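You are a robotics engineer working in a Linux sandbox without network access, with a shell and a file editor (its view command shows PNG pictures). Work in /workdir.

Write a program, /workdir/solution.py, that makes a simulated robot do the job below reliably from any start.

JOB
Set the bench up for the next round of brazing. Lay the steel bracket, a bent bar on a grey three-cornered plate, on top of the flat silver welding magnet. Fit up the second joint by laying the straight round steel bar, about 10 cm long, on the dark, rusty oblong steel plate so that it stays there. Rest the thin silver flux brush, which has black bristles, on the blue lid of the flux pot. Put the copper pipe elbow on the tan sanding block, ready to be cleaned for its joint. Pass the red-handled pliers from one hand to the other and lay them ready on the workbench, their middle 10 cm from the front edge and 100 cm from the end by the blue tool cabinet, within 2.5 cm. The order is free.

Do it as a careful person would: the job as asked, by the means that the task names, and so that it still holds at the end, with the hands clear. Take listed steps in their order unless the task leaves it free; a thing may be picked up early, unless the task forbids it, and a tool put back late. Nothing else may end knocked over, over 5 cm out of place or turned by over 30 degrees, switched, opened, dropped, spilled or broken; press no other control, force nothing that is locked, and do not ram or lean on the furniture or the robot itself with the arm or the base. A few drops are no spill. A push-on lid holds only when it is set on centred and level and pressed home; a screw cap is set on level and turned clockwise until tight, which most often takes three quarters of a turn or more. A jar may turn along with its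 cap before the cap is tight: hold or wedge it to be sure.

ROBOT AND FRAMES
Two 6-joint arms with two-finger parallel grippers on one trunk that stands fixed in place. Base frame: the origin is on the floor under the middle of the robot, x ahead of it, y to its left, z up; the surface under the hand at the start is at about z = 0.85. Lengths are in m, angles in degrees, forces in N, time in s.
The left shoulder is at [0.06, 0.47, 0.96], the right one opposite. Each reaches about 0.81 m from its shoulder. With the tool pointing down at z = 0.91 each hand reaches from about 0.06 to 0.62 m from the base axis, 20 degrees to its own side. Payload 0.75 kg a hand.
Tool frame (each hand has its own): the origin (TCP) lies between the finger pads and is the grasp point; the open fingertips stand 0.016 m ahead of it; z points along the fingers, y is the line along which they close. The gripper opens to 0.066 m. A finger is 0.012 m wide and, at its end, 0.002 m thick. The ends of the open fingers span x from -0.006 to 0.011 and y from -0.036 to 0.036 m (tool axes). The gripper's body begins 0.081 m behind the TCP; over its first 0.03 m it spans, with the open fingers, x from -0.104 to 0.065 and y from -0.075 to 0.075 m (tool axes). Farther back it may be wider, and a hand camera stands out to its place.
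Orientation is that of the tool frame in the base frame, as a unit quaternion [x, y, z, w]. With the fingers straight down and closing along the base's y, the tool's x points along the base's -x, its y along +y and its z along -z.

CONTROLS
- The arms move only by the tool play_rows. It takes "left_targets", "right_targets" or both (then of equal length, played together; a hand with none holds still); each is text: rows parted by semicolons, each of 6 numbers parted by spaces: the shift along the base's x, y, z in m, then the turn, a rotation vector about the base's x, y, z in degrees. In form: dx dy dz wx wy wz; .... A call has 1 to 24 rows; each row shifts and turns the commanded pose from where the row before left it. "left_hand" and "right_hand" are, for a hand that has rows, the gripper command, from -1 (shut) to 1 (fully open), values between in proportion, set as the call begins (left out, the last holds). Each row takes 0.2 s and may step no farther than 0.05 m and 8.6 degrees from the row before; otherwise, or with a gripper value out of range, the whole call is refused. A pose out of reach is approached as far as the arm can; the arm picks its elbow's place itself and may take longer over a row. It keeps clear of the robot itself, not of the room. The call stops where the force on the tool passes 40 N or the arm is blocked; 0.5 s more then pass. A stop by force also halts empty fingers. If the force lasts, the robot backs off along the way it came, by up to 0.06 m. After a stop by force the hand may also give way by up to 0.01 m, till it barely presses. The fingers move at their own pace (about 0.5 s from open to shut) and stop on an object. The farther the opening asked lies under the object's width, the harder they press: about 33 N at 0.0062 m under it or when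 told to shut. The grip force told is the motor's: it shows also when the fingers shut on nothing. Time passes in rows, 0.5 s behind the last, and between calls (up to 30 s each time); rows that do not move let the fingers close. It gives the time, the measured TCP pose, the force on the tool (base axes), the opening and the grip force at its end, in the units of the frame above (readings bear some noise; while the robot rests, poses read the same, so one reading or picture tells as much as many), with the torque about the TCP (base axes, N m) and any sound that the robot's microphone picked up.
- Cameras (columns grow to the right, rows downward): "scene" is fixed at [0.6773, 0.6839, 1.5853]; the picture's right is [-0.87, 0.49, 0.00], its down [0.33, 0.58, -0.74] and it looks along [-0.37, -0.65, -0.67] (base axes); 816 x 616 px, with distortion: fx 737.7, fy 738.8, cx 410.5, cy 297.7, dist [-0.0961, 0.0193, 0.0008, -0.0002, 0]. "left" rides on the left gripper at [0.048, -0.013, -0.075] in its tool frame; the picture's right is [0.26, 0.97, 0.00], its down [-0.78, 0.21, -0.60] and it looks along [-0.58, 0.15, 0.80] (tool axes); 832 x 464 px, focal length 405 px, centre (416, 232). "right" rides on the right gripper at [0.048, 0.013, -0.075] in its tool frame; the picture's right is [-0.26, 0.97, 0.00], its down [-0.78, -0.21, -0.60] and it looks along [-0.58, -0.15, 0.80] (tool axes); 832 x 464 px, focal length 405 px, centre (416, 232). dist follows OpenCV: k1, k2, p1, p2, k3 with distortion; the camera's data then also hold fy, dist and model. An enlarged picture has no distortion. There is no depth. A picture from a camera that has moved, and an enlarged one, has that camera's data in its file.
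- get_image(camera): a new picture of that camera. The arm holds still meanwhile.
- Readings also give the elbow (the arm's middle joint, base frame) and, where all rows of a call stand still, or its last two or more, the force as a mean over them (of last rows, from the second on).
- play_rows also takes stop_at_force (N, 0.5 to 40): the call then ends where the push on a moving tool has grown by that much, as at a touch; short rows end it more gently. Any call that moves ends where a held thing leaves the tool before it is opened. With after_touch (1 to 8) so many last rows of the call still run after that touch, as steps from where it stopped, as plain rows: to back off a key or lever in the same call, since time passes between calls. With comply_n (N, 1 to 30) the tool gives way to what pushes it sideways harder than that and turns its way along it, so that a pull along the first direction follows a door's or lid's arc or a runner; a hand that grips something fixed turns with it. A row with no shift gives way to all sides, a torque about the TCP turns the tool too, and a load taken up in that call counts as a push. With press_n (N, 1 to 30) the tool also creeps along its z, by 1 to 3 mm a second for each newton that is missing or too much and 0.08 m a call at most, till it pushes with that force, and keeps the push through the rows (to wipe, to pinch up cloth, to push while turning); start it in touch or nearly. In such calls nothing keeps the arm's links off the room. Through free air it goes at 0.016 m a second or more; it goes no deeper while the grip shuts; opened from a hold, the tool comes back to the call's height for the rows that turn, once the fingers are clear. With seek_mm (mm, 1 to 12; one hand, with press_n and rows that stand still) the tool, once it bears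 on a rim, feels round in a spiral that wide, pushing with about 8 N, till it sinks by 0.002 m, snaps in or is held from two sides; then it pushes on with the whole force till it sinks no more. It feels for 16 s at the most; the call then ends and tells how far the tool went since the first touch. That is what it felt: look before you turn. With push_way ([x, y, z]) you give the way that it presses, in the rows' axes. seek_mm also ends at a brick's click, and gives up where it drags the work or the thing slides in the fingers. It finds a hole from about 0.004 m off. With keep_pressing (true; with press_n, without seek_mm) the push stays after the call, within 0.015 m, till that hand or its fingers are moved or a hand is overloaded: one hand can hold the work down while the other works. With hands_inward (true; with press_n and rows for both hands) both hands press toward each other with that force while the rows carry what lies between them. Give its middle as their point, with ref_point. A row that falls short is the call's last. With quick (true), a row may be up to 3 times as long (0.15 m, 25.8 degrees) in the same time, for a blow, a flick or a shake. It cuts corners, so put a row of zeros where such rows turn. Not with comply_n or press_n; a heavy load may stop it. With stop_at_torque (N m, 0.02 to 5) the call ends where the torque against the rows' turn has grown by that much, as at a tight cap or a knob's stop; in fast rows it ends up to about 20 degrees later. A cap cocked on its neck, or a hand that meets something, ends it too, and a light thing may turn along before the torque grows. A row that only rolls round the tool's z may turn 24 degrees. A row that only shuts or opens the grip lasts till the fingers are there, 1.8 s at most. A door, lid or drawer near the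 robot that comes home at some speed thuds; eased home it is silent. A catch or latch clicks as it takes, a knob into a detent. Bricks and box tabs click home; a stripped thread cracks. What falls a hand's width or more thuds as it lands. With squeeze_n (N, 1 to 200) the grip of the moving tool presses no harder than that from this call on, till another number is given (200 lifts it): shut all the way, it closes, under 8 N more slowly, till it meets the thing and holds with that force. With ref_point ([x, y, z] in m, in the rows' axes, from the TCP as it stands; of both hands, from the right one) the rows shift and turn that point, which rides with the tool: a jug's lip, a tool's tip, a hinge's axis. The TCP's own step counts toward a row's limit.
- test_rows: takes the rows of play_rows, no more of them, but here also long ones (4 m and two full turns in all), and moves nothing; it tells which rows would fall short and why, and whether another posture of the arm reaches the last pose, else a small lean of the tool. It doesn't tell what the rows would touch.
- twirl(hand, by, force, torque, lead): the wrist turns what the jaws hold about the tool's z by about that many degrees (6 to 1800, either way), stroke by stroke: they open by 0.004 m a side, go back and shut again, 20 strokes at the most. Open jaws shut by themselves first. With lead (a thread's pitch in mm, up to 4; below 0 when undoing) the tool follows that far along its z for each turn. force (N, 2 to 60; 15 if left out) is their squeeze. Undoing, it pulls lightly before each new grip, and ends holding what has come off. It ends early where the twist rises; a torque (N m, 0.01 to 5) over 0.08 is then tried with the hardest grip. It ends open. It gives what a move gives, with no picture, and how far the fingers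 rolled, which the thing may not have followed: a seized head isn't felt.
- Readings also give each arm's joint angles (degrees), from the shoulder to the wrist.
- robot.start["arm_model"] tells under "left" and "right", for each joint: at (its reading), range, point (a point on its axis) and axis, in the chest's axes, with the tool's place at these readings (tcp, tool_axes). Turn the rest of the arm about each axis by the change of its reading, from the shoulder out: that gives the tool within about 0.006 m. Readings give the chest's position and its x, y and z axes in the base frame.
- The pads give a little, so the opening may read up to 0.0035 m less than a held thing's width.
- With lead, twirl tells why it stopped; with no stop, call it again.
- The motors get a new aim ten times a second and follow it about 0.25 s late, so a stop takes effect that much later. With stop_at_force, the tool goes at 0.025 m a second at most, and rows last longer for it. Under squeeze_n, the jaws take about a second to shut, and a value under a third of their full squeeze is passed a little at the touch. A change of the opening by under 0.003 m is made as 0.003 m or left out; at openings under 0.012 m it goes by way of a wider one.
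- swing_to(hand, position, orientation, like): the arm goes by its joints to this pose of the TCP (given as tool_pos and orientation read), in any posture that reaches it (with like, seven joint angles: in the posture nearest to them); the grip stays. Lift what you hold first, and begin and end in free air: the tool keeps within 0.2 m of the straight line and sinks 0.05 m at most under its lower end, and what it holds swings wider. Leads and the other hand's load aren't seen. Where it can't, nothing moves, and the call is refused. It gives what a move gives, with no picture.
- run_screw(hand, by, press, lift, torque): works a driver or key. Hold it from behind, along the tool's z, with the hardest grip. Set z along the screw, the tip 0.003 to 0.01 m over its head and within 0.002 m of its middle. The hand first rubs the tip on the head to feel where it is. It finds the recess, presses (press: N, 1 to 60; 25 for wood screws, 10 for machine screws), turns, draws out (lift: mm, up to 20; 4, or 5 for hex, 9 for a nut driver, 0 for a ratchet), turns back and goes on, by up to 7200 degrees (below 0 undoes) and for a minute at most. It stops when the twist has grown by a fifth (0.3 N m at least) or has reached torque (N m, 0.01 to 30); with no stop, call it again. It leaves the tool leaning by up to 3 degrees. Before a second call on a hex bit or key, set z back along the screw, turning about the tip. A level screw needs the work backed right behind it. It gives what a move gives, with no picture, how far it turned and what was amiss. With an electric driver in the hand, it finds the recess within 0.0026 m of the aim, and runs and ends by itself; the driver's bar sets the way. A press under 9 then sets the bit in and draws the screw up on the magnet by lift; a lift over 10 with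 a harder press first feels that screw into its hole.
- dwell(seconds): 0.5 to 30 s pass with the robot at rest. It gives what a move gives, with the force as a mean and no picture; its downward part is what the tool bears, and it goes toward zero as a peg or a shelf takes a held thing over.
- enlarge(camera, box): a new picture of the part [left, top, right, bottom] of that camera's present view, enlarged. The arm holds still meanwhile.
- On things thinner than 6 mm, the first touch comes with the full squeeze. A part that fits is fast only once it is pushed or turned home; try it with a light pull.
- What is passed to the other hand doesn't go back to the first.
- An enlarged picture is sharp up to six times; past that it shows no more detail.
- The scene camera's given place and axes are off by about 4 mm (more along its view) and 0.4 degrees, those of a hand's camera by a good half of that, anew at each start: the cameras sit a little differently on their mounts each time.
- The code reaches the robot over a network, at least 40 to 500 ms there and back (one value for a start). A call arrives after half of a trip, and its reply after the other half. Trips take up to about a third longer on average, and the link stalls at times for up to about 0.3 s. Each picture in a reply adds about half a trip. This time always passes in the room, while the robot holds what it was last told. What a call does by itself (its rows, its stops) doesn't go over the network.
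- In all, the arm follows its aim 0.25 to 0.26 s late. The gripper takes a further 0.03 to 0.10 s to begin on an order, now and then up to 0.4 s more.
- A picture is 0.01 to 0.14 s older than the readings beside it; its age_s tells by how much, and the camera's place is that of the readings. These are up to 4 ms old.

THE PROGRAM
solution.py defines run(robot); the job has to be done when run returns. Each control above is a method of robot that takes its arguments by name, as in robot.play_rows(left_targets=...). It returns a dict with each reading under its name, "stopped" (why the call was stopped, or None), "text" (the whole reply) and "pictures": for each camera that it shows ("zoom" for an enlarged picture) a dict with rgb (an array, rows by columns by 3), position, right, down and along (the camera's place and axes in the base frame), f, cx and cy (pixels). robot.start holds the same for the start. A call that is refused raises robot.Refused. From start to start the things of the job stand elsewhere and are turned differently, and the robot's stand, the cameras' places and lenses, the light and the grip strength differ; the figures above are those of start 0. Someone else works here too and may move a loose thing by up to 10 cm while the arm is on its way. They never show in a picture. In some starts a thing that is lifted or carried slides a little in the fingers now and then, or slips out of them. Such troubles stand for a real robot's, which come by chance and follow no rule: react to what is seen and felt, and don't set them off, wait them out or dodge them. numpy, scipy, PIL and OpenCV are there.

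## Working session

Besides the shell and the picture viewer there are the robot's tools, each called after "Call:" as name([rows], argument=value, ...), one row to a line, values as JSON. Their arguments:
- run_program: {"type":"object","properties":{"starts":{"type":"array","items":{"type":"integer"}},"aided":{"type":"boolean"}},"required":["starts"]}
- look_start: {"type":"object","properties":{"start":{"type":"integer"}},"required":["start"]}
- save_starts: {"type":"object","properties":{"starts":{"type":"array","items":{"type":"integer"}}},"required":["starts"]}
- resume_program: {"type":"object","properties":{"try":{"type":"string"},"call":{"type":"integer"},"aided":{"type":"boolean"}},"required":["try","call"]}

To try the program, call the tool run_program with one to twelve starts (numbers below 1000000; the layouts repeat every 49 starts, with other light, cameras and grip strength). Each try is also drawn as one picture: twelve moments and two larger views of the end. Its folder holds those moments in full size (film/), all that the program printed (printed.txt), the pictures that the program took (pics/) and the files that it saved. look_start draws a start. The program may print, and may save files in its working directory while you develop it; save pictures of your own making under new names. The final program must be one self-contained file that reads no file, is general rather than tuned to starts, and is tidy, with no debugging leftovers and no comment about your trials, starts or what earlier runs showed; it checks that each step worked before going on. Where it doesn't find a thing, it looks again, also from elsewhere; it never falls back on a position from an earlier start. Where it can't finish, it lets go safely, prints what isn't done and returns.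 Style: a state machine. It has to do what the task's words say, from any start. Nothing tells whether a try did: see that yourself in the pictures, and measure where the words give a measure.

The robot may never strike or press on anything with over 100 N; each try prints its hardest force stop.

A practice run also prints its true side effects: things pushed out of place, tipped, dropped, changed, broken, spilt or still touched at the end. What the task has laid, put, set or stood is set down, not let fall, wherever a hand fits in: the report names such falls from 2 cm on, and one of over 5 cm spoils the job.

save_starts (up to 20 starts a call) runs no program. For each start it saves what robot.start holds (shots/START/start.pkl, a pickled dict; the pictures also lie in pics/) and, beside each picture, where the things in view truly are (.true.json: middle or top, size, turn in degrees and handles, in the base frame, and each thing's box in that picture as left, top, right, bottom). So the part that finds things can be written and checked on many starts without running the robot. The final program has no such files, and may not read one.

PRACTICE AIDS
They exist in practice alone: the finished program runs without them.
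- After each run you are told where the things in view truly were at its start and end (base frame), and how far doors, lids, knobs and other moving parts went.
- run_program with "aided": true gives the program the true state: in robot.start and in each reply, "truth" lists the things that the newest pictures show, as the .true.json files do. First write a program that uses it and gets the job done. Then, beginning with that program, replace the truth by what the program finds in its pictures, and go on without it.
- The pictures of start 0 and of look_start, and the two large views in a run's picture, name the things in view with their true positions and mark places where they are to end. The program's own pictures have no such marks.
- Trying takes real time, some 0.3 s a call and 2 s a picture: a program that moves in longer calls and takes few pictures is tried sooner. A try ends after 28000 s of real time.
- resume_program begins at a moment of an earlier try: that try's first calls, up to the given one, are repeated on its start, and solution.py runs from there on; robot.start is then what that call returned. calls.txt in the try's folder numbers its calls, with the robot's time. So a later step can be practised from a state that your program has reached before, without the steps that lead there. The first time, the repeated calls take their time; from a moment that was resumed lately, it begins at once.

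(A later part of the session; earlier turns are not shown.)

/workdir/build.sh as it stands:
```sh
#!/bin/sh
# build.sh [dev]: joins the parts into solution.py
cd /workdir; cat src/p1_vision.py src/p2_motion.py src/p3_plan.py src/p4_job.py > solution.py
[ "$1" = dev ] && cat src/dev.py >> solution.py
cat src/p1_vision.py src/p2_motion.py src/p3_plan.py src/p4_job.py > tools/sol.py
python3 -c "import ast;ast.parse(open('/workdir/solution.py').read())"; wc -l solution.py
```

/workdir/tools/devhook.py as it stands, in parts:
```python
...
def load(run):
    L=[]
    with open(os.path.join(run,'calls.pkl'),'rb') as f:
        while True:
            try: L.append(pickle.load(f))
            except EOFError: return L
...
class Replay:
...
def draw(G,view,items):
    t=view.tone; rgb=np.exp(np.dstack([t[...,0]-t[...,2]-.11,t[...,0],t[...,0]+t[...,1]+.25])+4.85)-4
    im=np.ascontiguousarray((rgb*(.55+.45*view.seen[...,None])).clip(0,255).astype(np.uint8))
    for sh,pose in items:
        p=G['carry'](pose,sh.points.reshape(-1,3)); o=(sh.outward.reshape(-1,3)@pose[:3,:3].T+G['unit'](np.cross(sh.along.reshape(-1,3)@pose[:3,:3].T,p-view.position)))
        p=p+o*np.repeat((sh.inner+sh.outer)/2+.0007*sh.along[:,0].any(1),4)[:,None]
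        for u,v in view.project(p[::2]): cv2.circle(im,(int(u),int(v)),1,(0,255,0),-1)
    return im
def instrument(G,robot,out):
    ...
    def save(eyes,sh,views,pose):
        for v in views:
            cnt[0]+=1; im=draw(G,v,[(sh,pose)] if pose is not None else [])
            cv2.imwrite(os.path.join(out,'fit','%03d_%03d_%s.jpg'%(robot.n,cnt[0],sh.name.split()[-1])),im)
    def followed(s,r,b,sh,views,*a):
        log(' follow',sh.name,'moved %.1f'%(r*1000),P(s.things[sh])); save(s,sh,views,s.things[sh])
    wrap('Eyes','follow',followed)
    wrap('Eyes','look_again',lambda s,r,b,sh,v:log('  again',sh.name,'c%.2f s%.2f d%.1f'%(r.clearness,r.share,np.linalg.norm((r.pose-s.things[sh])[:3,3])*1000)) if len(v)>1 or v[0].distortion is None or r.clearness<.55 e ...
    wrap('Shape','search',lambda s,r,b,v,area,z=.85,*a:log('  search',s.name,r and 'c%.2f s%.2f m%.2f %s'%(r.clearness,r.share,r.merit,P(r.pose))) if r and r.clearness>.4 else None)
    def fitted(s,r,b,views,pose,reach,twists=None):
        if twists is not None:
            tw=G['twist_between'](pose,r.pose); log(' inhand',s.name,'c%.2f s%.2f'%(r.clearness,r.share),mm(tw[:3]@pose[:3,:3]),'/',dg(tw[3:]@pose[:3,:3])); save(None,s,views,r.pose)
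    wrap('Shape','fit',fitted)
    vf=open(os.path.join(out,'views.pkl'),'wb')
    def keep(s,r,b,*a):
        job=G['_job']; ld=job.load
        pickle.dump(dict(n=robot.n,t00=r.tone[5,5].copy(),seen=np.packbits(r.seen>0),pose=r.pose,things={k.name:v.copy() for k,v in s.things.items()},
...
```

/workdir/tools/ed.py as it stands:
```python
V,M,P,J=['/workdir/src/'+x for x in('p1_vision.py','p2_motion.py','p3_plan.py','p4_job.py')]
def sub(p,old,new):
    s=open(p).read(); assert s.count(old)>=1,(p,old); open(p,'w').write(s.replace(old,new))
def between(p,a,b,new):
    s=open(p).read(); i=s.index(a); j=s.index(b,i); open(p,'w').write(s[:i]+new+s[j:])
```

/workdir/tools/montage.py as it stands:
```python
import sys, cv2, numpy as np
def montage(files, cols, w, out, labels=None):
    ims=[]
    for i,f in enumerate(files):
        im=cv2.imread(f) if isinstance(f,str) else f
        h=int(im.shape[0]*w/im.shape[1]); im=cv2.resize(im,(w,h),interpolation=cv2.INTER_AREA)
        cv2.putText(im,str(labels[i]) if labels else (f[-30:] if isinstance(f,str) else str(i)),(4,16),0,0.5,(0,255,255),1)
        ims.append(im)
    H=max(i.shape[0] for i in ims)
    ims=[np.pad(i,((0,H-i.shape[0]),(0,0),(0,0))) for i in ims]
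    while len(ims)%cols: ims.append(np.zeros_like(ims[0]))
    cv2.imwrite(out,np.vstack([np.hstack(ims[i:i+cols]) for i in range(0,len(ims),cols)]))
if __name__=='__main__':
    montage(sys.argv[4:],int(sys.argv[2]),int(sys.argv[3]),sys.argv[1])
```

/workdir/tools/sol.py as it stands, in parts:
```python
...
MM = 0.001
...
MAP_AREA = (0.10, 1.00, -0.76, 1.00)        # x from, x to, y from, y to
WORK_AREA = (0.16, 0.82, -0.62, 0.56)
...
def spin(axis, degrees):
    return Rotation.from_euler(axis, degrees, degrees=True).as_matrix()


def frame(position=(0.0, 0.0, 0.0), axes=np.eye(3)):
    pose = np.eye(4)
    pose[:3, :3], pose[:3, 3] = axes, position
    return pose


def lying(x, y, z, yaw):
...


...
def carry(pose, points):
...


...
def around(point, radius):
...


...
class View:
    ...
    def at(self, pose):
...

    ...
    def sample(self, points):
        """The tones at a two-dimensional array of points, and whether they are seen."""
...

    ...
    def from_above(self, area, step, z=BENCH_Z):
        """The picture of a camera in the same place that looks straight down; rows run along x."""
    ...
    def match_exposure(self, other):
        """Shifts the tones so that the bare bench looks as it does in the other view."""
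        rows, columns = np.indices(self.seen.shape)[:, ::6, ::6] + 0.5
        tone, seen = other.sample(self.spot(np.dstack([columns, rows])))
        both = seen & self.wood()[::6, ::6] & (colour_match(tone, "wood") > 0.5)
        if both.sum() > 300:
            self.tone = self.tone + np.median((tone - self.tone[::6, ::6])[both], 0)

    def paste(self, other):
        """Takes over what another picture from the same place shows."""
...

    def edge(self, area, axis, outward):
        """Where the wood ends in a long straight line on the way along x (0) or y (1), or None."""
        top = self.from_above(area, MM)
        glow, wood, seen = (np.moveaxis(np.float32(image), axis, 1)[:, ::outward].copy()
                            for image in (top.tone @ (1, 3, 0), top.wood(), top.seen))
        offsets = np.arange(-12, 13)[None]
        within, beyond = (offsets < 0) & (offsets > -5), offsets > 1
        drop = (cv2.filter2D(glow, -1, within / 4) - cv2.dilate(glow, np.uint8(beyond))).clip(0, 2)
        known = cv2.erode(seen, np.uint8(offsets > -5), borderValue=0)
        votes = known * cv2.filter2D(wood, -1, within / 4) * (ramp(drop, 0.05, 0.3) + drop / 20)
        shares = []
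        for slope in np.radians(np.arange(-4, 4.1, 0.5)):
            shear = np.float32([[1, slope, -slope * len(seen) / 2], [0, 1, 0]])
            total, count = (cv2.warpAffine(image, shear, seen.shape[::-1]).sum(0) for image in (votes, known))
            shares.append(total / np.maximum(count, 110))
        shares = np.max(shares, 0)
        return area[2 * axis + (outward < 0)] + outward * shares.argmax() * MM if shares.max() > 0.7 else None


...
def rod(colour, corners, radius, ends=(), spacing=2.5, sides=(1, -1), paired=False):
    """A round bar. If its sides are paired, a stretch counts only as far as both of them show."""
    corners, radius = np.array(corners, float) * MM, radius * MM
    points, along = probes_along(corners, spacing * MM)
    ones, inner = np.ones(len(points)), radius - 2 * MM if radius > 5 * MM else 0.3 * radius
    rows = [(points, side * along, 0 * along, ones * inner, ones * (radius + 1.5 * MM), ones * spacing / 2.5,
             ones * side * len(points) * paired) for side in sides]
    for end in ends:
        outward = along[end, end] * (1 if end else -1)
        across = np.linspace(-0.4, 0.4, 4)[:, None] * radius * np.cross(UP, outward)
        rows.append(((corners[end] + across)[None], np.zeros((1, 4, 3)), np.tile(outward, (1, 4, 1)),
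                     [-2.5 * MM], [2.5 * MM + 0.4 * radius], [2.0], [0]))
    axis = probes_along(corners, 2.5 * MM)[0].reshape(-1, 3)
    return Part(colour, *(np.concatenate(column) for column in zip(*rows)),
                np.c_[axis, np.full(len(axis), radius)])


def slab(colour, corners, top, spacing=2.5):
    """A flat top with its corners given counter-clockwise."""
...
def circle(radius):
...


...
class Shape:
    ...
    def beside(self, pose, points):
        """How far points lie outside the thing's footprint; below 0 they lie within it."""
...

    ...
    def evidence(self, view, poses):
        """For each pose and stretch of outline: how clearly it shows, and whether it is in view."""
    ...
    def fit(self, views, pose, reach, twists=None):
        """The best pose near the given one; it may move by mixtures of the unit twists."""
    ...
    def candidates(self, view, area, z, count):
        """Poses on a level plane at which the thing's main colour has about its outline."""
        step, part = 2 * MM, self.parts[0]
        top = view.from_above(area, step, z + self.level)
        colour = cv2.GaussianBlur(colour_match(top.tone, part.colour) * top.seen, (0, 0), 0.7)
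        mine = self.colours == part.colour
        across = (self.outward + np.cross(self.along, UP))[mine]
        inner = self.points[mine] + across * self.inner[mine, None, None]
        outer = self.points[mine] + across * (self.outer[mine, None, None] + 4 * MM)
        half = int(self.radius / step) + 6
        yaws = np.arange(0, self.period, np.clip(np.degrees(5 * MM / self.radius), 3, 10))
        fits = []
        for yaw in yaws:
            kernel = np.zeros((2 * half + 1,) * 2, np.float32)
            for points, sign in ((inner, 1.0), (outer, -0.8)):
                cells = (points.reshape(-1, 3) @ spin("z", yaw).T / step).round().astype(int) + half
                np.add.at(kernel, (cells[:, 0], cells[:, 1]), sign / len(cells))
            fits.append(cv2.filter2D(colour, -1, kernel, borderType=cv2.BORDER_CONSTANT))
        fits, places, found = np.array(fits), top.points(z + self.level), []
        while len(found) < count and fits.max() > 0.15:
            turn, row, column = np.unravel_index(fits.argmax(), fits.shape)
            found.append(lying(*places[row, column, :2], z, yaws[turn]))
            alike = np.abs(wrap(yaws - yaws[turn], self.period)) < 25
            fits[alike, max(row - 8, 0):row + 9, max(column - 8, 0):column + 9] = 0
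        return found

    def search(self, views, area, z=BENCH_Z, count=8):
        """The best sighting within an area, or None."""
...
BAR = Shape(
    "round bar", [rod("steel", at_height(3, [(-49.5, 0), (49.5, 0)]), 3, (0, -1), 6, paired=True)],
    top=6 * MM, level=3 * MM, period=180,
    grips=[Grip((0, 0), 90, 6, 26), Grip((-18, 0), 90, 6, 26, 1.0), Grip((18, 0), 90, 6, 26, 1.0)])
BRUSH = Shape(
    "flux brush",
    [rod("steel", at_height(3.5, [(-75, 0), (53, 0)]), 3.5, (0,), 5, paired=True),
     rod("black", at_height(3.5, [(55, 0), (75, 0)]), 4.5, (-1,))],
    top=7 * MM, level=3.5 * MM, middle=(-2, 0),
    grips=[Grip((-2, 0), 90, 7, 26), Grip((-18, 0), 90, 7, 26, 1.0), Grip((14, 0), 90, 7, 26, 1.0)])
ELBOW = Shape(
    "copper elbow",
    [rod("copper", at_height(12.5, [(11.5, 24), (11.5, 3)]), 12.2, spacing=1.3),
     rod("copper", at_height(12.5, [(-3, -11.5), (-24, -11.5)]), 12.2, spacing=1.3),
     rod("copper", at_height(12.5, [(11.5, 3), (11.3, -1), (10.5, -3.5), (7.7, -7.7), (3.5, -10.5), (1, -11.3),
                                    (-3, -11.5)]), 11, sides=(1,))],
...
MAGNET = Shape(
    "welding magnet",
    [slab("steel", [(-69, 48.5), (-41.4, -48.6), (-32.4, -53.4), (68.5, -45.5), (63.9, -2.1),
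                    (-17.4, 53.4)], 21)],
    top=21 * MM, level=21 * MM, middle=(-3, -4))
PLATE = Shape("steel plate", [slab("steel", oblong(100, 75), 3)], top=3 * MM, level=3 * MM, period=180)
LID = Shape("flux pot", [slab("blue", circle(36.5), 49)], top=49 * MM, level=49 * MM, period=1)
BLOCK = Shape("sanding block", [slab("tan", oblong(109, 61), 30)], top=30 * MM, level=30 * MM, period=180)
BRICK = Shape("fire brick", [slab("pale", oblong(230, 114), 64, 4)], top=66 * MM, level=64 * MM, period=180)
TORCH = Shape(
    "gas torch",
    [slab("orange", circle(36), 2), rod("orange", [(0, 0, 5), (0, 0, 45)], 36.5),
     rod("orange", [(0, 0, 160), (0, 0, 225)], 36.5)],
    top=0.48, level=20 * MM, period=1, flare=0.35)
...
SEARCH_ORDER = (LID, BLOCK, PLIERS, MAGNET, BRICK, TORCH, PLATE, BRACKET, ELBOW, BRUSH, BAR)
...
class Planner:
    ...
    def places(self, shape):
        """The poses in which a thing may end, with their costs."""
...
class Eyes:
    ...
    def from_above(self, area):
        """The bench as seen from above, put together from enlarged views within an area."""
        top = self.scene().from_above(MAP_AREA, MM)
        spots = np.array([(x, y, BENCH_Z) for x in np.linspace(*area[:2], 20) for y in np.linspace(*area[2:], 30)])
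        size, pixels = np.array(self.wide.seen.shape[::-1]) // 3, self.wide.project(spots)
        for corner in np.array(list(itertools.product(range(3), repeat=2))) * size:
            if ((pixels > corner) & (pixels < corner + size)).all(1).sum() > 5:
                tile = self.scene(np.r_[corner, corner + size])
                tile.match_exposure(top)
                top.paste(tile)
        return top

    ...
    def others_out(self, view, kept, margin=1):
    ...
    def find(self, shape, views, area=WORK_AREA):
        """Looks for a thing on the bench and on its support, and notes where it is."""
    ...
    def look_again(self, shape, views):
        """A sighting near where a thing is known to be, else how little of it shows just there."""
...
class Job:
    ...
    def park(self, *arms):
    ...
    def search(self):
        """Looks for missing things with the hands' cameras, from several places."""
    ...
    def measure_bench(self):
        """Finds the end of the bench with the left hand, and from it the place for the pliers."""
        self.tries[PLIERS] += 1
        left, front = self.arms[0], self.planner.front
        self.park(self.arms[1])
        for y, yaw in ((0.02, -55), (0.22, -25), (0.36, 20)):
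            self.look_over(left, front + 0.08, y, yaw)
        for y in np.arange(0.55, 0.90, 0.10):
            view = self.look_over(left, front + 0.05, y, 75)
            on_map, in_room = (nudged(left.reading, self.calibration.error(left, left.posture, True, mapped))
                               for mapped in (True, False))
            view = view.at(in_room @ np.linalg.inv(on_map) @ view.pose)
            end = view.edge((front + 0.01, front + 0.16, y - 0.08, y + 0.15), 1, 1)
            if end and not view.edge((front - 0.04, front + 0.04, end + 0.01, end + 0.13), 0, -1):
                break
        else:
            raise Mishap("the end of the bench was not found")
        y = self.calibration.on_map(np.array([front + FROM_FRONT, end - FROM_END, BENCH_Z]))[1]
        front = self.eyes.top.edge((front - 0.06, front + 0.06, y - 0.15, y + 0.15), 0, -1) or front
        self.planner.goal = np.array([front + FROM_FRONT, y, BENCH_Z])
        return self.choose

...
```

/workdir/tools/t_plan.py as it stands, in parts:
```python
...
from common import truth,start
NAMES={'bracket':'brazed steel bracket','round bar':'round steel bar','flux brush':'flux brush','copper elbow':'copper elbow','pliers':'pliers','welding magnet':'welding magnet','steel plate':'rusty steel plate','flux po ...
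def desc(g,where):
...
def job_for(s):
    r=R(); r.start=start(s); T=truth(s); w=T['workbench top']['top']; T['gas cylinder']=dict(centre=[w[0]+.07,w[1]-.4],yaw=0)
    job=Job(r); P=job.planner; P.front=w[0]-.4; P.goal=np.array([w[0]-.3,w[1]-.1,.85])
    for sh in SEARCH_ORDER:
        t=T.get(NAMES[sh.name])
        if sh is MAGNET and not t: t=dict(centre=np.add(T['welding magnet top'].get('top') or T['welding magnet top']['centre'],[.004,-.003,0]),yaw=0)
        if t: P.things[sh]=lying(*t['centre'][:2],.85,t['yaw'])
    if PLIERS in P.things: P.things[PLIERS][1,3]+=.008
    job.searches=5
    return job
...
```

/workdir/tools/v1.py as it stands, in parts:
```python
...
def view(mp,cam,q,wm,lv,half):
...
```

View /tmp/m.png

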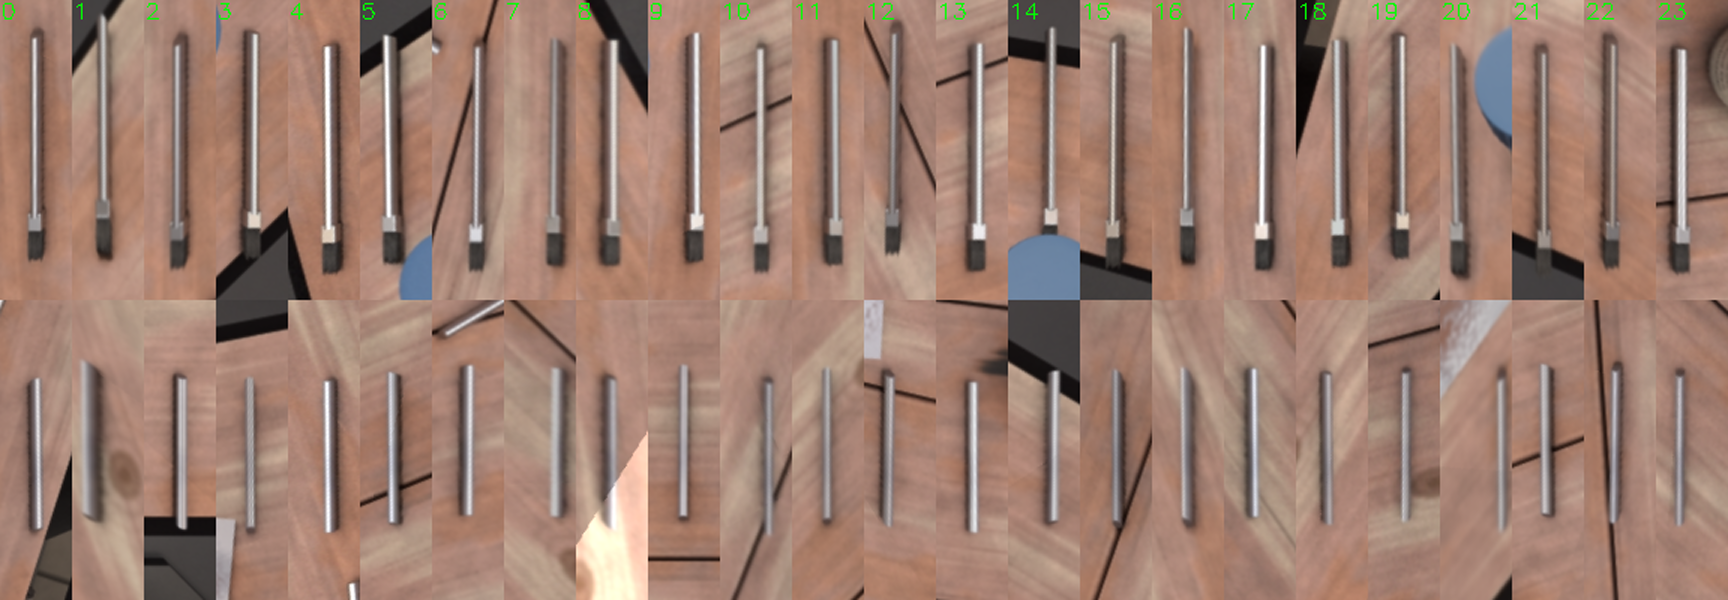

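```bash
cd /workdir && cat > tools/mapcache.py <<'EOF'
"""caches maps: {start: (top, [hand views])} with the present code"""
import sys,glob,pickle; sys.path.insert(0,'/workdir/tools')
import sol,devhook
def build(run):
    r=devhook.Replay(run); job=sol.Job(r); job.park(*job.arms)
    return job.eyes.from_above(sol.MAP_AREA)
def maps():
    for run in sorted(glob.glob('/workdir/maps/*'),key=lambda r:int(r.split('start')[1])):
        yield int(run.split('start')[1]),run,build(run)
def true_things(run):
    with open(run+'/calls.pkl','rb') as f:
        T={}
        for i in range(14):
            r=pickle.load(f)[2]
            for t in (r.get('truth') or []) if isinstance(r,dict) else []: T.setdefault(t['name'],t)
    return T
EOF
cat > /tmp/q3.py <<'EOF'
import sys; sys.path.insert(0,'/workdir/tools')
from mapcache import *
from sol import *
for s,run,top in maps():
    T=true_things(run); line='%2d'%s
    for nm,sh in (('flux brush',BRUSH),('round steel bar',BAR)):
        t=T[nm]; pose=lying(*t['centre'][:2],.85,t['yaw'])
        g=np.stack(np.meshgrid(np.arange(-20,21)*.001,np.arange(-30,30)*.001),-1)[...,::-1]
        tone,seen=top.sample(carry(pose,np.dstack([g,0*g[...,0]+.0035]))); prof=np.median(tone,0)
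        k=4+np.argmin(np.convolve(prof[:,1]+prof[:,2],np.ones(3),'same')[4:-4]); 
        c=prof[k-1:k+2].mean(0); w=prof[[max(k-8,0),min(k+8,40)]].mean(0)
        pose=pose@frame((0,(k-20)*.001,0))
        f=max((sh.fit([top],pose@lying(dx,0,0,a),6*MM) for a in (0,180) for dx in(-.008,0,.008)),key=lambda f:f.merit)
        line+=' | L%5.2f warm%5.2f (%5.2f %5.2f) wood L%5.2f w%5.2f c%.2f'%(c[0],c[1]+c[2],c[1],c[2],w[0],w[1]+w[2],f.clearness)
    print(line)
EOF
python3 /tmp/q3.py
```

```text
 0 | L 0.34 warm-0.32 (-0.21 -0.11) wood L-0.13 w 0.14 c0.79 | L 0.36 warm-0.35 (-0.22 -0.13) wood L-0.05 w-0.02 c0.78
 1 | L 0.32 warm-0.31 (-0.22 -0.09) wood L 0.03 w 0.06 c0.72 | L 0.22 warm-0.34 (-0.22 -0.12) wood L-0.21 w-0.09 c0.72
 2 | L 0.22 warm-0.32 (-0.21 -0.11) wood L-0.08 w 0.06 c0.76 | L 0.36 warm-0.34 (-0.22 -0.12) wood L-0.03 w 0.01 c0.83
 3 | L 0.45 warm-0.32 (-0.23 -0.09) wood L-0.27 w 0.10 c0.78 | L 0.24 warm-0.32 (-0.21 -0.11) wood L 0.02 w-0.02 c0.74
 4 | L 0.64 warm-0.36 (-0.25 -0.11) wood L-0.24 w 0.08 c0.82 | L 0.48 warm-0.38 (-0.24 -0.14) wood L-0.10 w 0.08 c0.82
 5 | L 0.58 warm-0.36 (-0.24 -0.12) wood L-0.41 w 0.12 c0.81 | L 0.40 warm-0.40 (-0.25 -0.15) wood L-0.18 w 0.09 c0.82
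 6 | L 0.27 warm-0.32 (-0.20 -0.12) wood L-0.05 w-0.00 c0.76 | L 0.44 warm-0.36 (-0.23 -0.13) wood L-0.08 w-0.02 c0.79
 7 | L 0.22 warm-0.30 (-0.20 -0.09) wood L-0.12 w-0.01 c0.72 | L 0.32 warm-0.35 (-0.23 -0.12) wood L-0.00 w-0.09 c0.74
 8 | L 0.48 warm-0.30 (-0.21 -0.08) wood L-0.19 w 0.05 c0.79 | L 0.20 warm-0.35 (-0.21 -0.14) wood L-0.06 w-0.02 c0.73
 9 | L 0.48 warm-0.35 (-0.23 -0.12) wood L-0.10 w 0.10 c0.81 | L 0.32 warm-0.34 (-0.21 -0.13) wood L 0.00 w-0.01 c0.77
10 | L 0.42 warm-0.29 (-0.21 -0.08) wood L 0.02 w-0.03 c0.74 | L 0.17 warm-0.34 (-0.21 -0.13) wood L 0.09 w-0.09 c0.70
11 | L 0.37 warm-0.35 (-0.24 -0.11) wood L-0.14 w 0.01 c0.78 | L 0.23 warm-0.33 (-0.21 -0.12) wood L 0.02 w-0.04 c0.71
12 | L 0.06 warm-0.29 (-0.19 -0.10) wood L-0.06 w 0.01 c0.70 | L 0.22 warm-0.32 (-0.21 -0.12) wood L-0.08 w 0.02 c0.78
13 | L 0.53 warm-0.35 (-0.25 -0.11) wood L-0.02 w-0.05 c0.78 | L 0.50 warm-0.37 (-0.24 -0.12) wood L-0.09 w 0.02 c0.81
14 | L 0.32 warm-0.31 (-0.22 -0.10) wood L-0.06 w 0.10 c0.68 | L 0.40 warm-0.36 (-0.24 -0.12) wood L-0.04 w-0.00 c0.79
15 | L 0.31 warm-0.23 (-0.18 -0.05) wood L-0.18 w 0.08 c0.72 | L 0.09 warm-0.36 (-0.22 -0.14) wood L-0.17 w 0.06 c0.79
16 | L 0.18 warm-0.31 (-0.20 -0.10) wood L-0.03 w 0.09 c0.75 | L 0.16 warm-0.35 (-0.22 -0.13) wood L-0.05 w-0.01 c0.73
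17 | L 0.58 warm-0.36 (-0.24 -0.12) wood L-0.10 w-0.03 c0.78 | L 0.33 warm-0.41 (-0.25 -0.16) wood L 0.06 w-0.09 c0.76
18 | L 0.41 warm-0.35 (-0.24 -0.11) wood L-0.09 w 0.03 c0.78 | L 0.19 warm-0.33 (-0.20 -0.13) wood L 0.16 w-0.08 c0.72
19 | L 0.34 warm-0.30 (-0.21 -0.09) wood L-0.14 w 0.11 c0.76 | L 0.29 warm-0.35 (-0.22 -0.12) wood L-0.10 w 0.01 c0.75
20 | L 0.19 warm-0.28 (-0.19 -0.09) wood L-0.10 w 0.00 c0.71 | L 0.29 warm-0.31 (-0.21 -0.10) wood L-0.08 w-0.06 c0.73
21 | L 0.14 warm-0.24 (-0.17 -0.06) wood L-0.08 w 0.12 c0.68 | L 0.33 warm-0.34 (-0.22 -0.12) wood L-0.07 w 0.06 c0.79
22 | L 0.09 warm-0.22 (-0.16 -0.06) wood L-0.12 w 0.00 c0.66 | L 0.22 warm-0.38 (-0.22 -0.15) wood L-0.19 w 0.05 c0.82
23 | L 0.54 warm-0.35 (-0.23 -0.11) wood L-0.29 w-0.01 c0.81 | L 0.19 warm-0.36 (-0.21 -0.14) wood L 0.03 w-0.03 c0.74
```

```bash
cd /workdir && cat > /tmp/e5.py <<'EOF'
import sys; sys.path.insert(0,'/workdir/tools')
from ed import *
between(V,'''        half = int(self.radius / step) + 6''','''        fits, places, found =''','''        sides = np.sign(self.mate - np.arange(len(self.mate)))[mine]
        half = int(self.radius / step) + 6

        def fit(yaw, side):
            kernel = np.zeros((2 * half + 1,) * 2, np.float32)
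            for points, sign in ((inner, 1.0), (outer[sides * side >= 0], -0.8)):
                cells = (points.reshape(-1, 3) @ spin("z", yaw).T / step).round().astype(int) + half
                np.add.at(kernel, (cells[:, 0], cells[:, 1]), sign / len(cells))
            return cv2.filter2D(colour, -1, kernel, borderType=cv2.BORDER_CONSTANT)

        yaws = np.arange(0, self.period, np.clip(np.degrees(5 * MM / self.radius), 3, 10))
        fits = [np.min([fit(yaw, side) for side in {sides.min(), sides.max()}], 0) for yaw in yaws]
''')
sub(V,'''        """Shifts the tones so that the bare bench looks as it does in the other view."""''','''        """Shifts the tones so that the bare bench looks as in the other view. Tells whether it could."""''')
sub(V,'''            self.tone = self.tone + np.median((tone - self.tone[::6, ::6])[both], 0)
''','''            self.tone = self.tone + np.median((tone - self.tone[::6, ::6])[both], 0)
        return both.sum() > 300
''')
sub(J,'''                tile.match_exposure(top)
                top.paste(tile)
''','''                if tile.match_exposure(top):
                    top.paste(tile)
''')
EOF
python3 /tmp/e5.py && ./build.sh dev && cat > tools/t_maps.py <<'EOF'
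import sys,time; sys.path.insert(0,'/workdir/tools')
from mapcache import *
from sol import *
NAMES={'bracket':'brazed steel bracket','round bar':'round steel bar','flux brush':'flux brush','copper elbow':'copper elbow','pliers':'pliers','welding magnet':'welding magnet','steel plate':'rusty steel plate','flux pot':'flux pot lid','sanding block':'sanding block','fire brick':'fire brick','gas torch':'gas cylinder'}
par=int(sys.argv[1])
for run in sorted(glob.glob('/workdir/maps/*'),key=lambda r:int(r.split('start')[1]))[par::2]:
    s=int(run.split('start')[1]); r=devhook.Replay(run); job=Job(r); job.park(*job.arms); E=job.eyes; top=E.top=E.from_above(MAP_AREA)
    T=true_things(run); line='%2d'%s
    for sh in SEARCH_ORDER: E.find(sh,[top],WORK_AREA if sh not in (BRICK,TORCH) else MAP_AREA)
    for sh in SEARCH_ORDER:
        if sh in (BRICK,TORCH): continue
        t=T.get(NAMES[sh.name]); f=sh.search([E.others_out(top,())],WORK_AREA)
        if sh in E.things:
            c=E.look_again(sh,[top]).clearness; d=np.linalg.norm(E.things[sh][:2,3]-t['centre'][:2]) if t else 0
            line+=' %s %2.0f%s'%(sh.name.split()[-1][:3],c*100,'!' if d>.025 else '')
        else: line+=' %s --'%sh.name.split()[-1][:3]
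        line+='/%2.0f'%(f.clearness*100 if f and f.share>.3 else 0)
    print(line,flush=True)
EOF
cd tools; (python3 t_maps.py 0 > /tmp/a.txt & python3 t_maps.py 1 > /tmp/b.txt; wait; sort -n /tmp/a.txt /tmp/b.txt)
```

```text
1762 solution.py
 0 pot 83/ 0 blo 73/32 pli 77/ 0 mag 76/16 pla 79/22 bra 71/27 elb 71/35 bru 79/40 bar 78/37
 1 pot 77/ 0 blo 73/33 pli 62/ 0 mag 73/35 pla 73/31 bra 66/35 elb 68/68 bru 72/51 bar 72/54
 2 pot 82/ 0 blo 73/48 pli 75/ 0 mag 75/33 pla 79/ 9 bra 66/24 elb 80/41 bru 76/46 bar 83/46
 3 pot 82/ 0 blo 78/ 0 pli 75/ 0 mag 80/11 pla 76/ 5 bra 68/27 elb 82/79 bru 78/28 bar 74/16
 4 pot 81/ 0 blo 76/ 0 pli 78/ 0 mag 80/16 pla 79/12 bra 68/19 elb 80/36 bru 82/37 bar 82/25
 5 pot 82/ 0 blo 75/29 pli 77/ 0 mag 77/12 pla 80/ 8 bra 72/22 elb 80/31 bru 81/38 bar 82/37
 6 pot 81/ 0 blo 72/ 0 pli 76/ 0 mag 78/33 pla 80/27 bra 67/32 elb 79/61 bru 76/24 bar 79/42
 7 pot 82/ 0 blo 76/48 pli 79/ 0 mag 76/39 pla 73/31 bra 61/27 elb 64/38 bru 72/38 bar 74/37
 8 pot 82/ 0 blo 76/25 pli 79/ 0 mag 78/38 pla 74/33 bra 64/35 elb 72/62 bru 79/56 bar 67/58
 9 pot 81/ 0 blo 76/ 0 pli 77/ 0 mag 78/ 9 pla 78/71 bra 69/29 elb 80/30 bru 81/19 bar 78/14
10 pot 82/ 0 blo 77/ 0 pli 80/15 mag 81/17 pla 75/33 bra 68/31 elb 77/60 bru 74/60 bar 70/60
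11 pot 82/ 0 blo 78/32 pli 79/ 0 mag 78/15 pla 75/ 6 bra 68/23 elb 79/40 bru 78/32 bar 71/28
12 pot 82/ 0 blo 74/32 pli 75/ 0 mag 77/11 pla 78/ 7 bra 69/33 elb 81/28 bru 69/27 bar 78/35
13 pot 81/ 0 blo 73/ 0 pli 77/ 0 mag 77/15 pla 81/ 8 bra 70/25 elb 79/61 bru 78/30 bar 81/33
14 pot 82/ 0 blo 77/42 pli 78/ 0 mag 79/33 pla 77/ 6 bra 65/19 elb 64/42 bru 79/44 bar 79/47
15 pot 83/ 0 blo 75/33 pli 78/ 0 mag 80/57 pla 76/10 bra 70/49 elb 70/50 bru 59/53 bar 79/57
16 pot 80/ 0 blo 75/29 pli 80/ 0 mag 80/26 pla 74/29 bra 68/25 elb 78/69 bru 75/63 bar 73/54
17 pot 84/ 0 blo 79/ 0 pli 79/ 0 mag 83/12 pla 78/ 8 bra 71/42 elb 76/37 bru 78/30 bar 76/27
18 pot 82/ 0 blo 78/55 pli 77/ 0 mag 81/11 pla 77/14 bra 66/23 elb 79/77 bru 78/23 bar 72/24
19 pot 83/ 0 blo 80/ 0 pli 78/ 0 mag 82/14 pla 75/ 9 bra 69/39 elb 78/27 bru 76/29 bar 75/24
20 pot 79/ 0 blo 67/30 pli 76/19 mag 76/15 pla 74/35 bra 67/27 elb 68/55 bru 71/48 bar 73/47
21 pot 82/ 0 blo 76/ 0 pli 76/ 0 mag 77/45 pla 77/52 bra 68/22 elb 80/59 bru 68/38 bar 79/36
22 pot 81/ 0 blo 74/ 0 pli 74/ 0 mag 78/36 pla 80/ 9 bra 69/24 elb 77/25 bru 59!/42 bar 62!/41
23 pot 83/ 0 blo 74/35 pli 77/ 0 mag 78/38 pla 77/19 bra 63/37 elb 80/25 bru 81/46 bar 74/54
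```

```bash
cd /workdir && cat > /tmp/e6.py <<'EOF'
import sys; sys.path.insert(0,'/workdir/tools')
from ed import *
sub(V,'''            fits[alike, max(row - 8, 0):row + 9, max(column - 8, 0):column + 9] = 0
''','''            fits[alike, max(row - 8, 0):row + 9, max(column - 8, 0):column + 9] = 0
            fits[alike] *= self.beside(found[-1], places.reshape(-1, 3)).reshape(colour.shape) > 5 * MM
''')
EOF
python3 /tmp/e6.py && ./build.sh dev && cat > /tmp/q4.py <<'EOF'
import sys; sys.path.insert(0,'/workdir/tools')
from mapcache import *
from sol import *
ims=[]
for s,sh in ((1,ELBOW),(3,ELBOW),(18,ELBOW),(16,ELBOW),(9,PLATE),(16,BRUSH),(10,BAR),(15,MAGNET),(8,BAR),(18,BLOCK)):
    run=glob.glob('/workdir/maps/*start%d'%s)[0]; r=devhook.Replay(run); job=Job(r); job.park(*job.arms); E=job.eyes; top=E.top=E.from_above(MAP_AREA)
    for k in SEARCH_ORDER: E.find(k,[top],WORK_AREA if k not in (BRICK,TORCH) else MAP_AREA)
    v=E.others_out(top,()); f=sh.search([v],WORK_AREA); print(s,sh.name,f.pose[:2,3].round(3),'c%.2f s%.2f m%.2f'%(f.clearness,f.share,f.merit),[k.name for k in SEARCH_ORDER if k not in E.things])
    c=top.from_above(around(f.pose[:3,3],.12),.00075); c.seen=v.from_above(around(f.pose[:3,3],.12),.00075).seen
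    ims.append(devhook.draw(vars(sol),c,[(sh,f.pose)])[:318,:318])
cv2.imwrite('/tmp/m.png',np.vstack([np.hstack(ims[:5]),np.hstack(ims[5:])]))
EOF
python3 /tmp/q4.py
```

```text
1763 solution.py
1 copper elbow [ 0.53  -0.457] c0.68 s0.95 m0.36 ['gas torch']
3 copper elbow [ 0.669 -0.533] c0.79 s0.70 m0.34 ['gas torch']
18 copper elbow [ 0.734 -0.429] c0.77 s1.00 m0.47 ['gas torch']
16 copper elbow [ 0.809 -0.408] c0.69 s0.70 m0.28 ['gas torch']
9 steel plate [0.657 0.134] c0.71 s0.46 m0.19 ['fire brick']
16 flux brush [0.197 0.134] c0.63 s1.00 m0.33 ['gas torch']
10 round bar [ 0.546 -0.509] c0.60 s1.00 m0.30 ['gas torch']
15 welding magnet [0.163 0.507] c0.57 s0.73 m0.20 ['gas torch']
8 round bar [ 0.526 -0.561] c0.58 s1.00 m0.28 ['gas torch']
18 sanding block [0.509 0.561] c0.39 s0.47 m0.04 ['gas torch']
```

View /tmp/m.png

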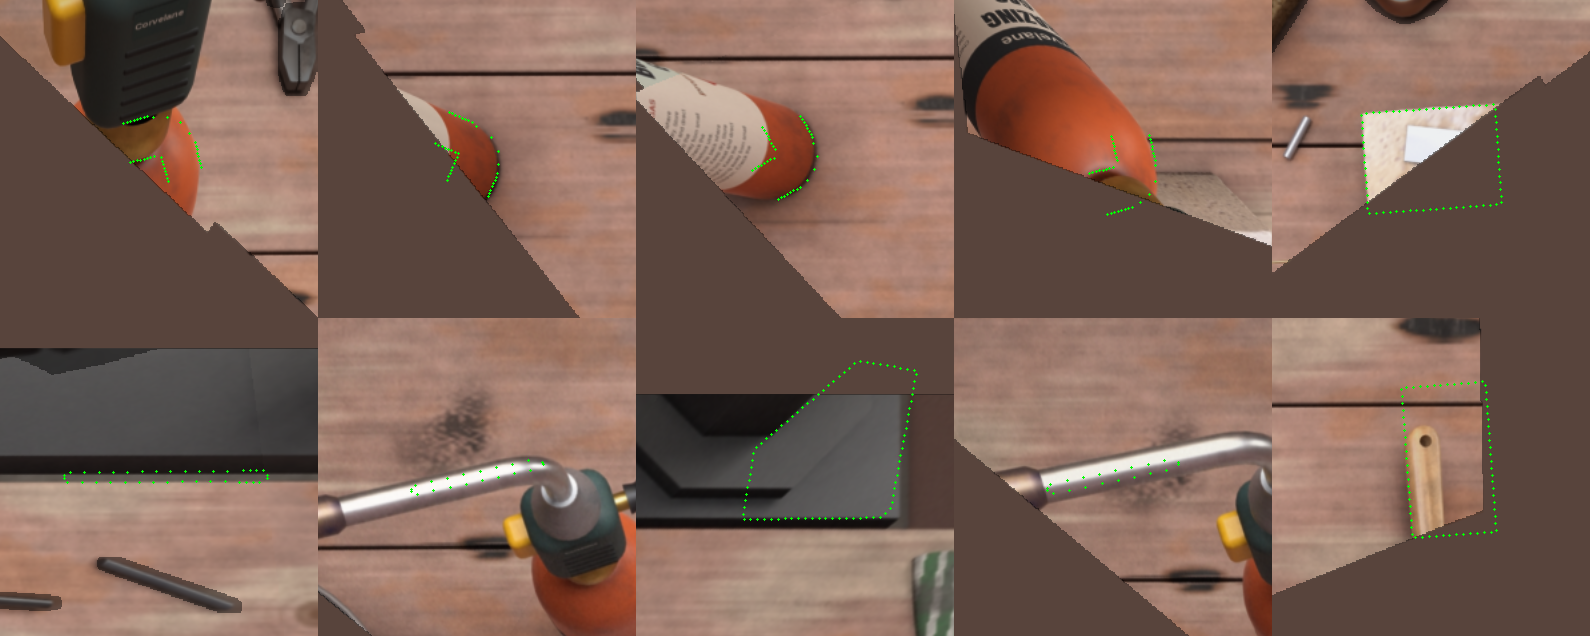

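```bash
cd /workdir && for r in runs/016_* runs/017_*; do echo -n "${r#runs/01} : "; grep "search gas torch\|search fire brick" $r/log.txt | awk '{printf "%s %s %s %s %s %s | ", $1,$4,$5,$6,$8,$9}'; grep "front\|edge" $r/log.txt | awk '{printf "%.3f ", $3}'; echo; done; python3 tools/topmap.py runs/017_start9 /tmp/a.png .12 .40 -.5 .3; python3 tools/topmap.py runs/017_start18 /tmp/b.png .12 .40 -.5 .3; python3 tools/montage.py /tmp/m.png 2 800 /tmp/a.png /tmp/b.png
```

```text
6_start2 : 12| brick c0.72 s0.74 (639.4 347.0 | 12| torch c0.66 s0.65 (669.5 -452.7 | 16| brick c0.56 s1.74 (639.0 343.7 | 16| torch c0.61 s1.37 (669.7 -453.4 | 0.200 0.200 0.000 0.000 0.848 0.000 0.200 
6_start20 : 13| brick c0.64 s1.00 (626.2 159.3 | 13| torch c0.43 s0.95 (659.6 -502.8 | 17| brick c0.54 s1.51 (625.8 162.3 | 0.190 0.190 0.000 0.000 0.801 0.000 0.191 
6_start23 : 13| brick c0.74 s0.60 (739.0 347.9 | 13| torch c0.64 s0.77 (661.5 -384.0 | 17| brick c0.61 s1.02 (738.1 347.5 | 17| torch c0.51 s1.51 (664.4 -381.5 | 0.198 0.198 0.000 0.693 0.193 0.000 0.899 0.000 0.198 
6_start5 : 13| brick c0.71 s0.56 (638.2 312.6 | 13| torch c0.66 s0.72 (671.9 -501.7 | 17| brick c0.64 s1.56 (638.0 311.2 | 17| torch c0.61 s1.37 (672.7 -503.2 | 0.200 0.200 0.000 0.000 0.795 0.000 0.200 
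6_start7 : 13| brick c0.69 s1.00 (649.0 330.5 | 17| brick c0.55 s2.00 (648.7 330.3 | 0.210 0.210 0.592 0.202 0.000 0.798 0.000 0.209 
6_start8 : 13| brick c0.75 s1.00 (740.2 340.6 | 13| torch c0.48 s0.81 (672.3 -399.0 | 17| brick c0.65 s1.49 (739.5 341.0 | 17| torch c0.53 s1.53 (672.4 -399.0 | 0.204 0.204 0.000 0.694 0.195 0.000 0.899 0.000 0.204 
7_start10 : 13| brick c0.75 s1.00 (785.8 339.5 | 13| torch c0.49 s1.00 (666.4 -399.0 | 17| brick c0.65 s1.28 (785.4 340.1 | 17| torch c0.51 s1.72 (667.5 -399.0 | 0.196 0.196 0.000 0.000 0.000 0.899 0.000 0.196 
7_start11 : 13| brick c0.78 s1.00 (699.9 240.6 | 17| brick c0.67 s2.00 (699.5 241.0 | 17| torch c0.54 s0.49 (669.9 -500.2 | 0.199 0.199 0.000 0.000 0.799 0.000 0.199 
7_start13 : 13| brick c0.70 s1.00 (814.6 339.0 | 13| torch c0.45 s1.00 (663.8 -390.4 | 17| brick c0.70 s1.00 (814.6 339.0 | 17| torch c0.61 s1.72 (666.2 -405.7 | 0.194 0.194 0.000 0.692 0.199 0.000 0.900 0.000 0.194 
7_start14 : 12| brick c0.75 s1.00 (637.0 198.6 | 16| brick c0.68 s1.72 (636.6 199.0 | 16| torch c0.59 s0.42 (668.6 -498.1 | 0.197 0.197 0.000 0.000 0.797 0.000 0.198 
7_start15 : 13| brick c0.72 s0.70 (737.7 239.3 | 17| brick c0.61 s1.56 (737.4 239.5 | 17| torch c0.61 s0.74 (671.8 -501.8 | 0.201 0.201 0.596 0.202 0.000 0.799 0.000 0.201 
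7_start16 : 13| brick c0.66 s1.00 (636.9 140.0 | 13| torch c0.43 s0.74 (756.1 -463.5 | 17| brick c0.62 s1.44 (636.9 140.6 | 0.201 0.201 0.000 0.751 0.000 0.202 
7_start17 : 13| brick c0.62 s1.00 (777.9 330.1 | 13| torch c0.59 s1.00 (669.8 -401.7 | 17| brick c0.62 s1.00 (777.9 330.1 | 17| torch c0.57 s1.72 (669.8 -402.7 | 0.204 0.204 0.000 0.690 0.198 0.000 0.897 0.000 0.204 
7_start18 : 12| brick c0.74 s0.51 (654.7 291.1 | 16| brick c0.63 s1.47 (654.1 291.0 | 16| torch c0.54 s1.40 (728.8 -449.2 | 0.258 0.258 0.645 0.244 0.000 0.849 0.000 0.243 
7_start19 : 13| brick c0.71 s0.53 (760.7 339.4 | 13| torch c0.60 s0.93 (673.0 -397.8 | 17| brick c0.71 s0.53 (760.7 339.4 | 17| torch c0.58 s1.65 (673.2 -398.3 | 0.207 0.207 0.000 0.690 0.201 0.000 0.899 0.000 0.207 
7_start21 : 13| brick c0.76 s1.00 (869.5 -295.0 | 13| torch c0.47 s0.98 (663.0 -387.7 | 17| brick c0.76 s1.00 (869.5 -295.0 | 17| torch c0.61 s1.65 (660.5 -400.6 | 0.193 0.193 0.000 0.693 0.199 0.000 0.900 0.000 0.193 
7_start22 : 13| brick c0.74 s0.98 (788.1 345.7 | 13| torch c0.65 s0.72 (666.5 -398.2 | 17| brick c0.66 s1.30 (788.1 345.0 | 17| torch c0.61 s1.44 (667.2 -399.8 | 0.196 0.196 0.000 0.692 0.210 0.000 0.901 0.000 0.195 
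7_start9 : 13| torch c0.59 s0.86 (717.6 -505.3 | 17| brick c0.61 s0.91 (687.0 208.6 | 17| torch c0.58 s1.51 (718.0 -507.8 | 0.244 0.244 0.592 0.254 0.000 0.800 0.000 0.227 
```

View /tmp/m.png

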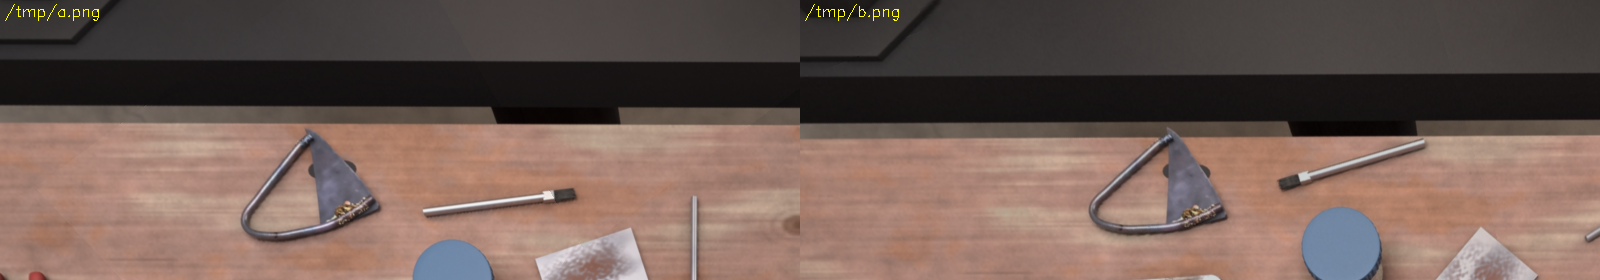

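```bash
cd /workdir && cat > /tmp/e7.py <<'EOF'
import sys; sys.path.insert(0,'/workdir/tools')
from ed import *
sub(V,'''        return area[2 * axis + (outward < 0)] + outward * shares.argmax() * MM if shares.max() > 0.7 else None
''','''        if shares.max() <= 0.7:
            return None
        first = np.argmax(shares > max(0.7, shares.max() - 0.2))
        return area[2 * axis + (outward < 0)] + outward * (first + shares[first:first + 9].argmax()) * MM
''')
sub(V,'"""Where the wood ends in a long','"""Where the wood first ends in a long')
sub(V,'slab("orange", circle(36), 2)','slab("orange", circle(36), 2, 5)')
sub(J,'''        front = self.eyes.top.edge((front - 0.06, front + 0.06, y - 0.15, y + 0.15), 0, -1) or front
''','')
EOF
python3 /tmp/e7.py && ./build.sh dev && cat > /tmp/q5.py <<'EOF'
import sys; sys.path.insert(0,'/workdir/tools')
from mapcache import *
from sol import *
def weakest(sh,v,pose):
    c,s=sh.evidence(v,pose[None]); m=s[0]&(sh.colours=='steel'); return c[0][m].min()
for s,run,top in maps():
    T=true_things(run); line='%2d front %.3f/%.2f'%(s,top.edge((0.12, 0.36, -0.35, 0.15), 0, -1),T['workbench top']['top'][0]-.4)
    for nm in ('flux brush','round steel bar'):
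        for sh in (BRUSH,BAR):
            f=sh.search([top],around(T[nm]['centre'],.1))
            line+=' | %s@%s c%.2f w%.2f'%(sh.name[-3:],nm[-3:],f.clearness,weakest(sh,top,f.pose)) if f else ' | none'
    print(line)
EOF
python3 /tmp/q5.py
```

```text
1765 solution.py
 0 front 0.252/0.25 | ush@ush c0.79 w0.78 | bar@ush c0.75 w0.16 | ush@bar c0.58 w0.10 | bar@bar c0.78 w0.75
 1 front 0.197/0.20 | ush@ush c0.72 w0.66 | bar@ush c0.68 w0.11 | ush@bar c0.50 w0.05 | bar@bar c0.72 w0.69
 2 front 0.200/0.20 | ush@ush c0.76 w0.75 | bar@ush c0.71 w0.09 | ush@bar c0.59 w0.04 | bar@bar c0.83 w0.79
 3 front 0.206/0.20 | ush@ush c0.78 w0.74 | bar@ush c0.74 w0.10 | ush@bar c0.53 w0.01 | bar@bar c0.74 w0.71
 4 front 0.205/0.20 | ush@ush c0.82 w0.82 | bar@ush c0.77 w0.20 | ush@bar c0.56 w0.05 | bar@bar c0.82 w0.80
 5 front 0.200/0.20 | ush@ush c0.81 w0.77 | bar@ush c0.74 w0.13 | ush@bar c0.57 w0.02 | bar@bar c0.82 w0.73
 6 front 0.256/0.25 | ush@ush c0.76 w0.73 | bar@ush c0.73 w0.18 | ush@bar c0.76 w0.73 | bar@bar c0.79 w0.78
 7 front 0.210/0.20 | ush@ush c0.72 w0.66 | bar@ush c0.67 w0.09 | ush@bar c0.51 w0.05 | bar@bar c0.74 w0.72
 8 front 0.204/0.20 | ush@ush c0.79 w0.77 | bar@ush c0.75 w0.16 | ush@bar c0.45 w0.03 | bar@bar c0.67 w0.45
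 9 front 0.244/0.25 | ush@ush c0.81 w0.78 | bar@ush c0.75 w0.14 | ush@bar c0.53 w0.01 | bar@bar c0.77 w0.74
10 front 0.196/0.20 | ush@ush c0.74 w0.69 | bar@ush c0.66 w0.40 | ush@bar c0.49 w0.03 | bar@bar c0.70 w0.67
11 front 0.199/0.20 | ush@ush c0.78 w0.76 | bar@ush c0.73 w0.07 | ush@bar c0.49 w0.04 | bar@bar c0.71 w0.66
12 front 0.202/0.20 | ush@ush c0.69 w0.51 | bar@ush c0.63 w0.09 | ush@bar c0.53 w0.01 | bar@bar c0.78 w0.70
13 front 0.194/0.20 | ush@ush c0.78 w0.75 | bar@ush c0.72 w0.12 | ush@bar c0.57 w0.06 | bar@bar c0.81 w0.76
14 front 0.197/0.20 | ush@ush c0.66 w0.76 | bar@ush c0.72 w0.12 | ush@bar c0.55 w0.05 | bar@bar c0.79 w0.75
15 front 0.201/0.20 | ush@ush c0.71 w0.71 | bar@ush c0.69 w0.06 | ush@bar c0.56 w0.13 | bar@bar c0.79 w0.74
16 front 0.201/0.20 | ush@ush c0.75 w0.72 | bar@ush c0.71 w0.12 | ush@bar c0.63 w0.11 | bar@bar c0.73 w0.68
17 front 0.204/0.20 | ush@ush c0.78 w0.74 | bar@ush c0.74 w0.12 | ush@bar c0.52 w0.03 | bar@bar c0.76 w0.73
18 front 0.257/0.25 | ush@ush c0.78 w0.68 | bar@ush c0.72 w0.18 | ush@bar c0.49 w0.03 | bar@bar c0.72 w0.70
19 front 0.207/0.20 | ush@ush c0.76 w0.72 | bar@ush c0.73 w0.18 | ush@bar c0.51 w0.05 | bar@bar c0.75 w0.66
20 front 0.190/0.20 | ush@ush c0.71 w0.66 | bar@ush c0.66 w0.11 | ush@bar c0.58 w0.02 | bar@bar c0.73 w0.62
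21 front 0.193/0.20 | ush@ush c0.64 w0.63 | bar@ush c0.68 w0.07 | ush@bar c0.54 w0.01 | bar@bar c0.79 w0.72
22 front 0.196/0.20 | ush@ush c0.66 w0.58 | bar@ush c0.59 w0.04 | ush@bar c0.59 w0.15 | bar@bar c0.82 w0.79
23 front 0.199/0.20 | ush@ush c0.81 w0.80 | bar@ush c0.76 w0.06 | ush@bar c0.50 w0.02 | bar@bar c0.74 w0.71
```

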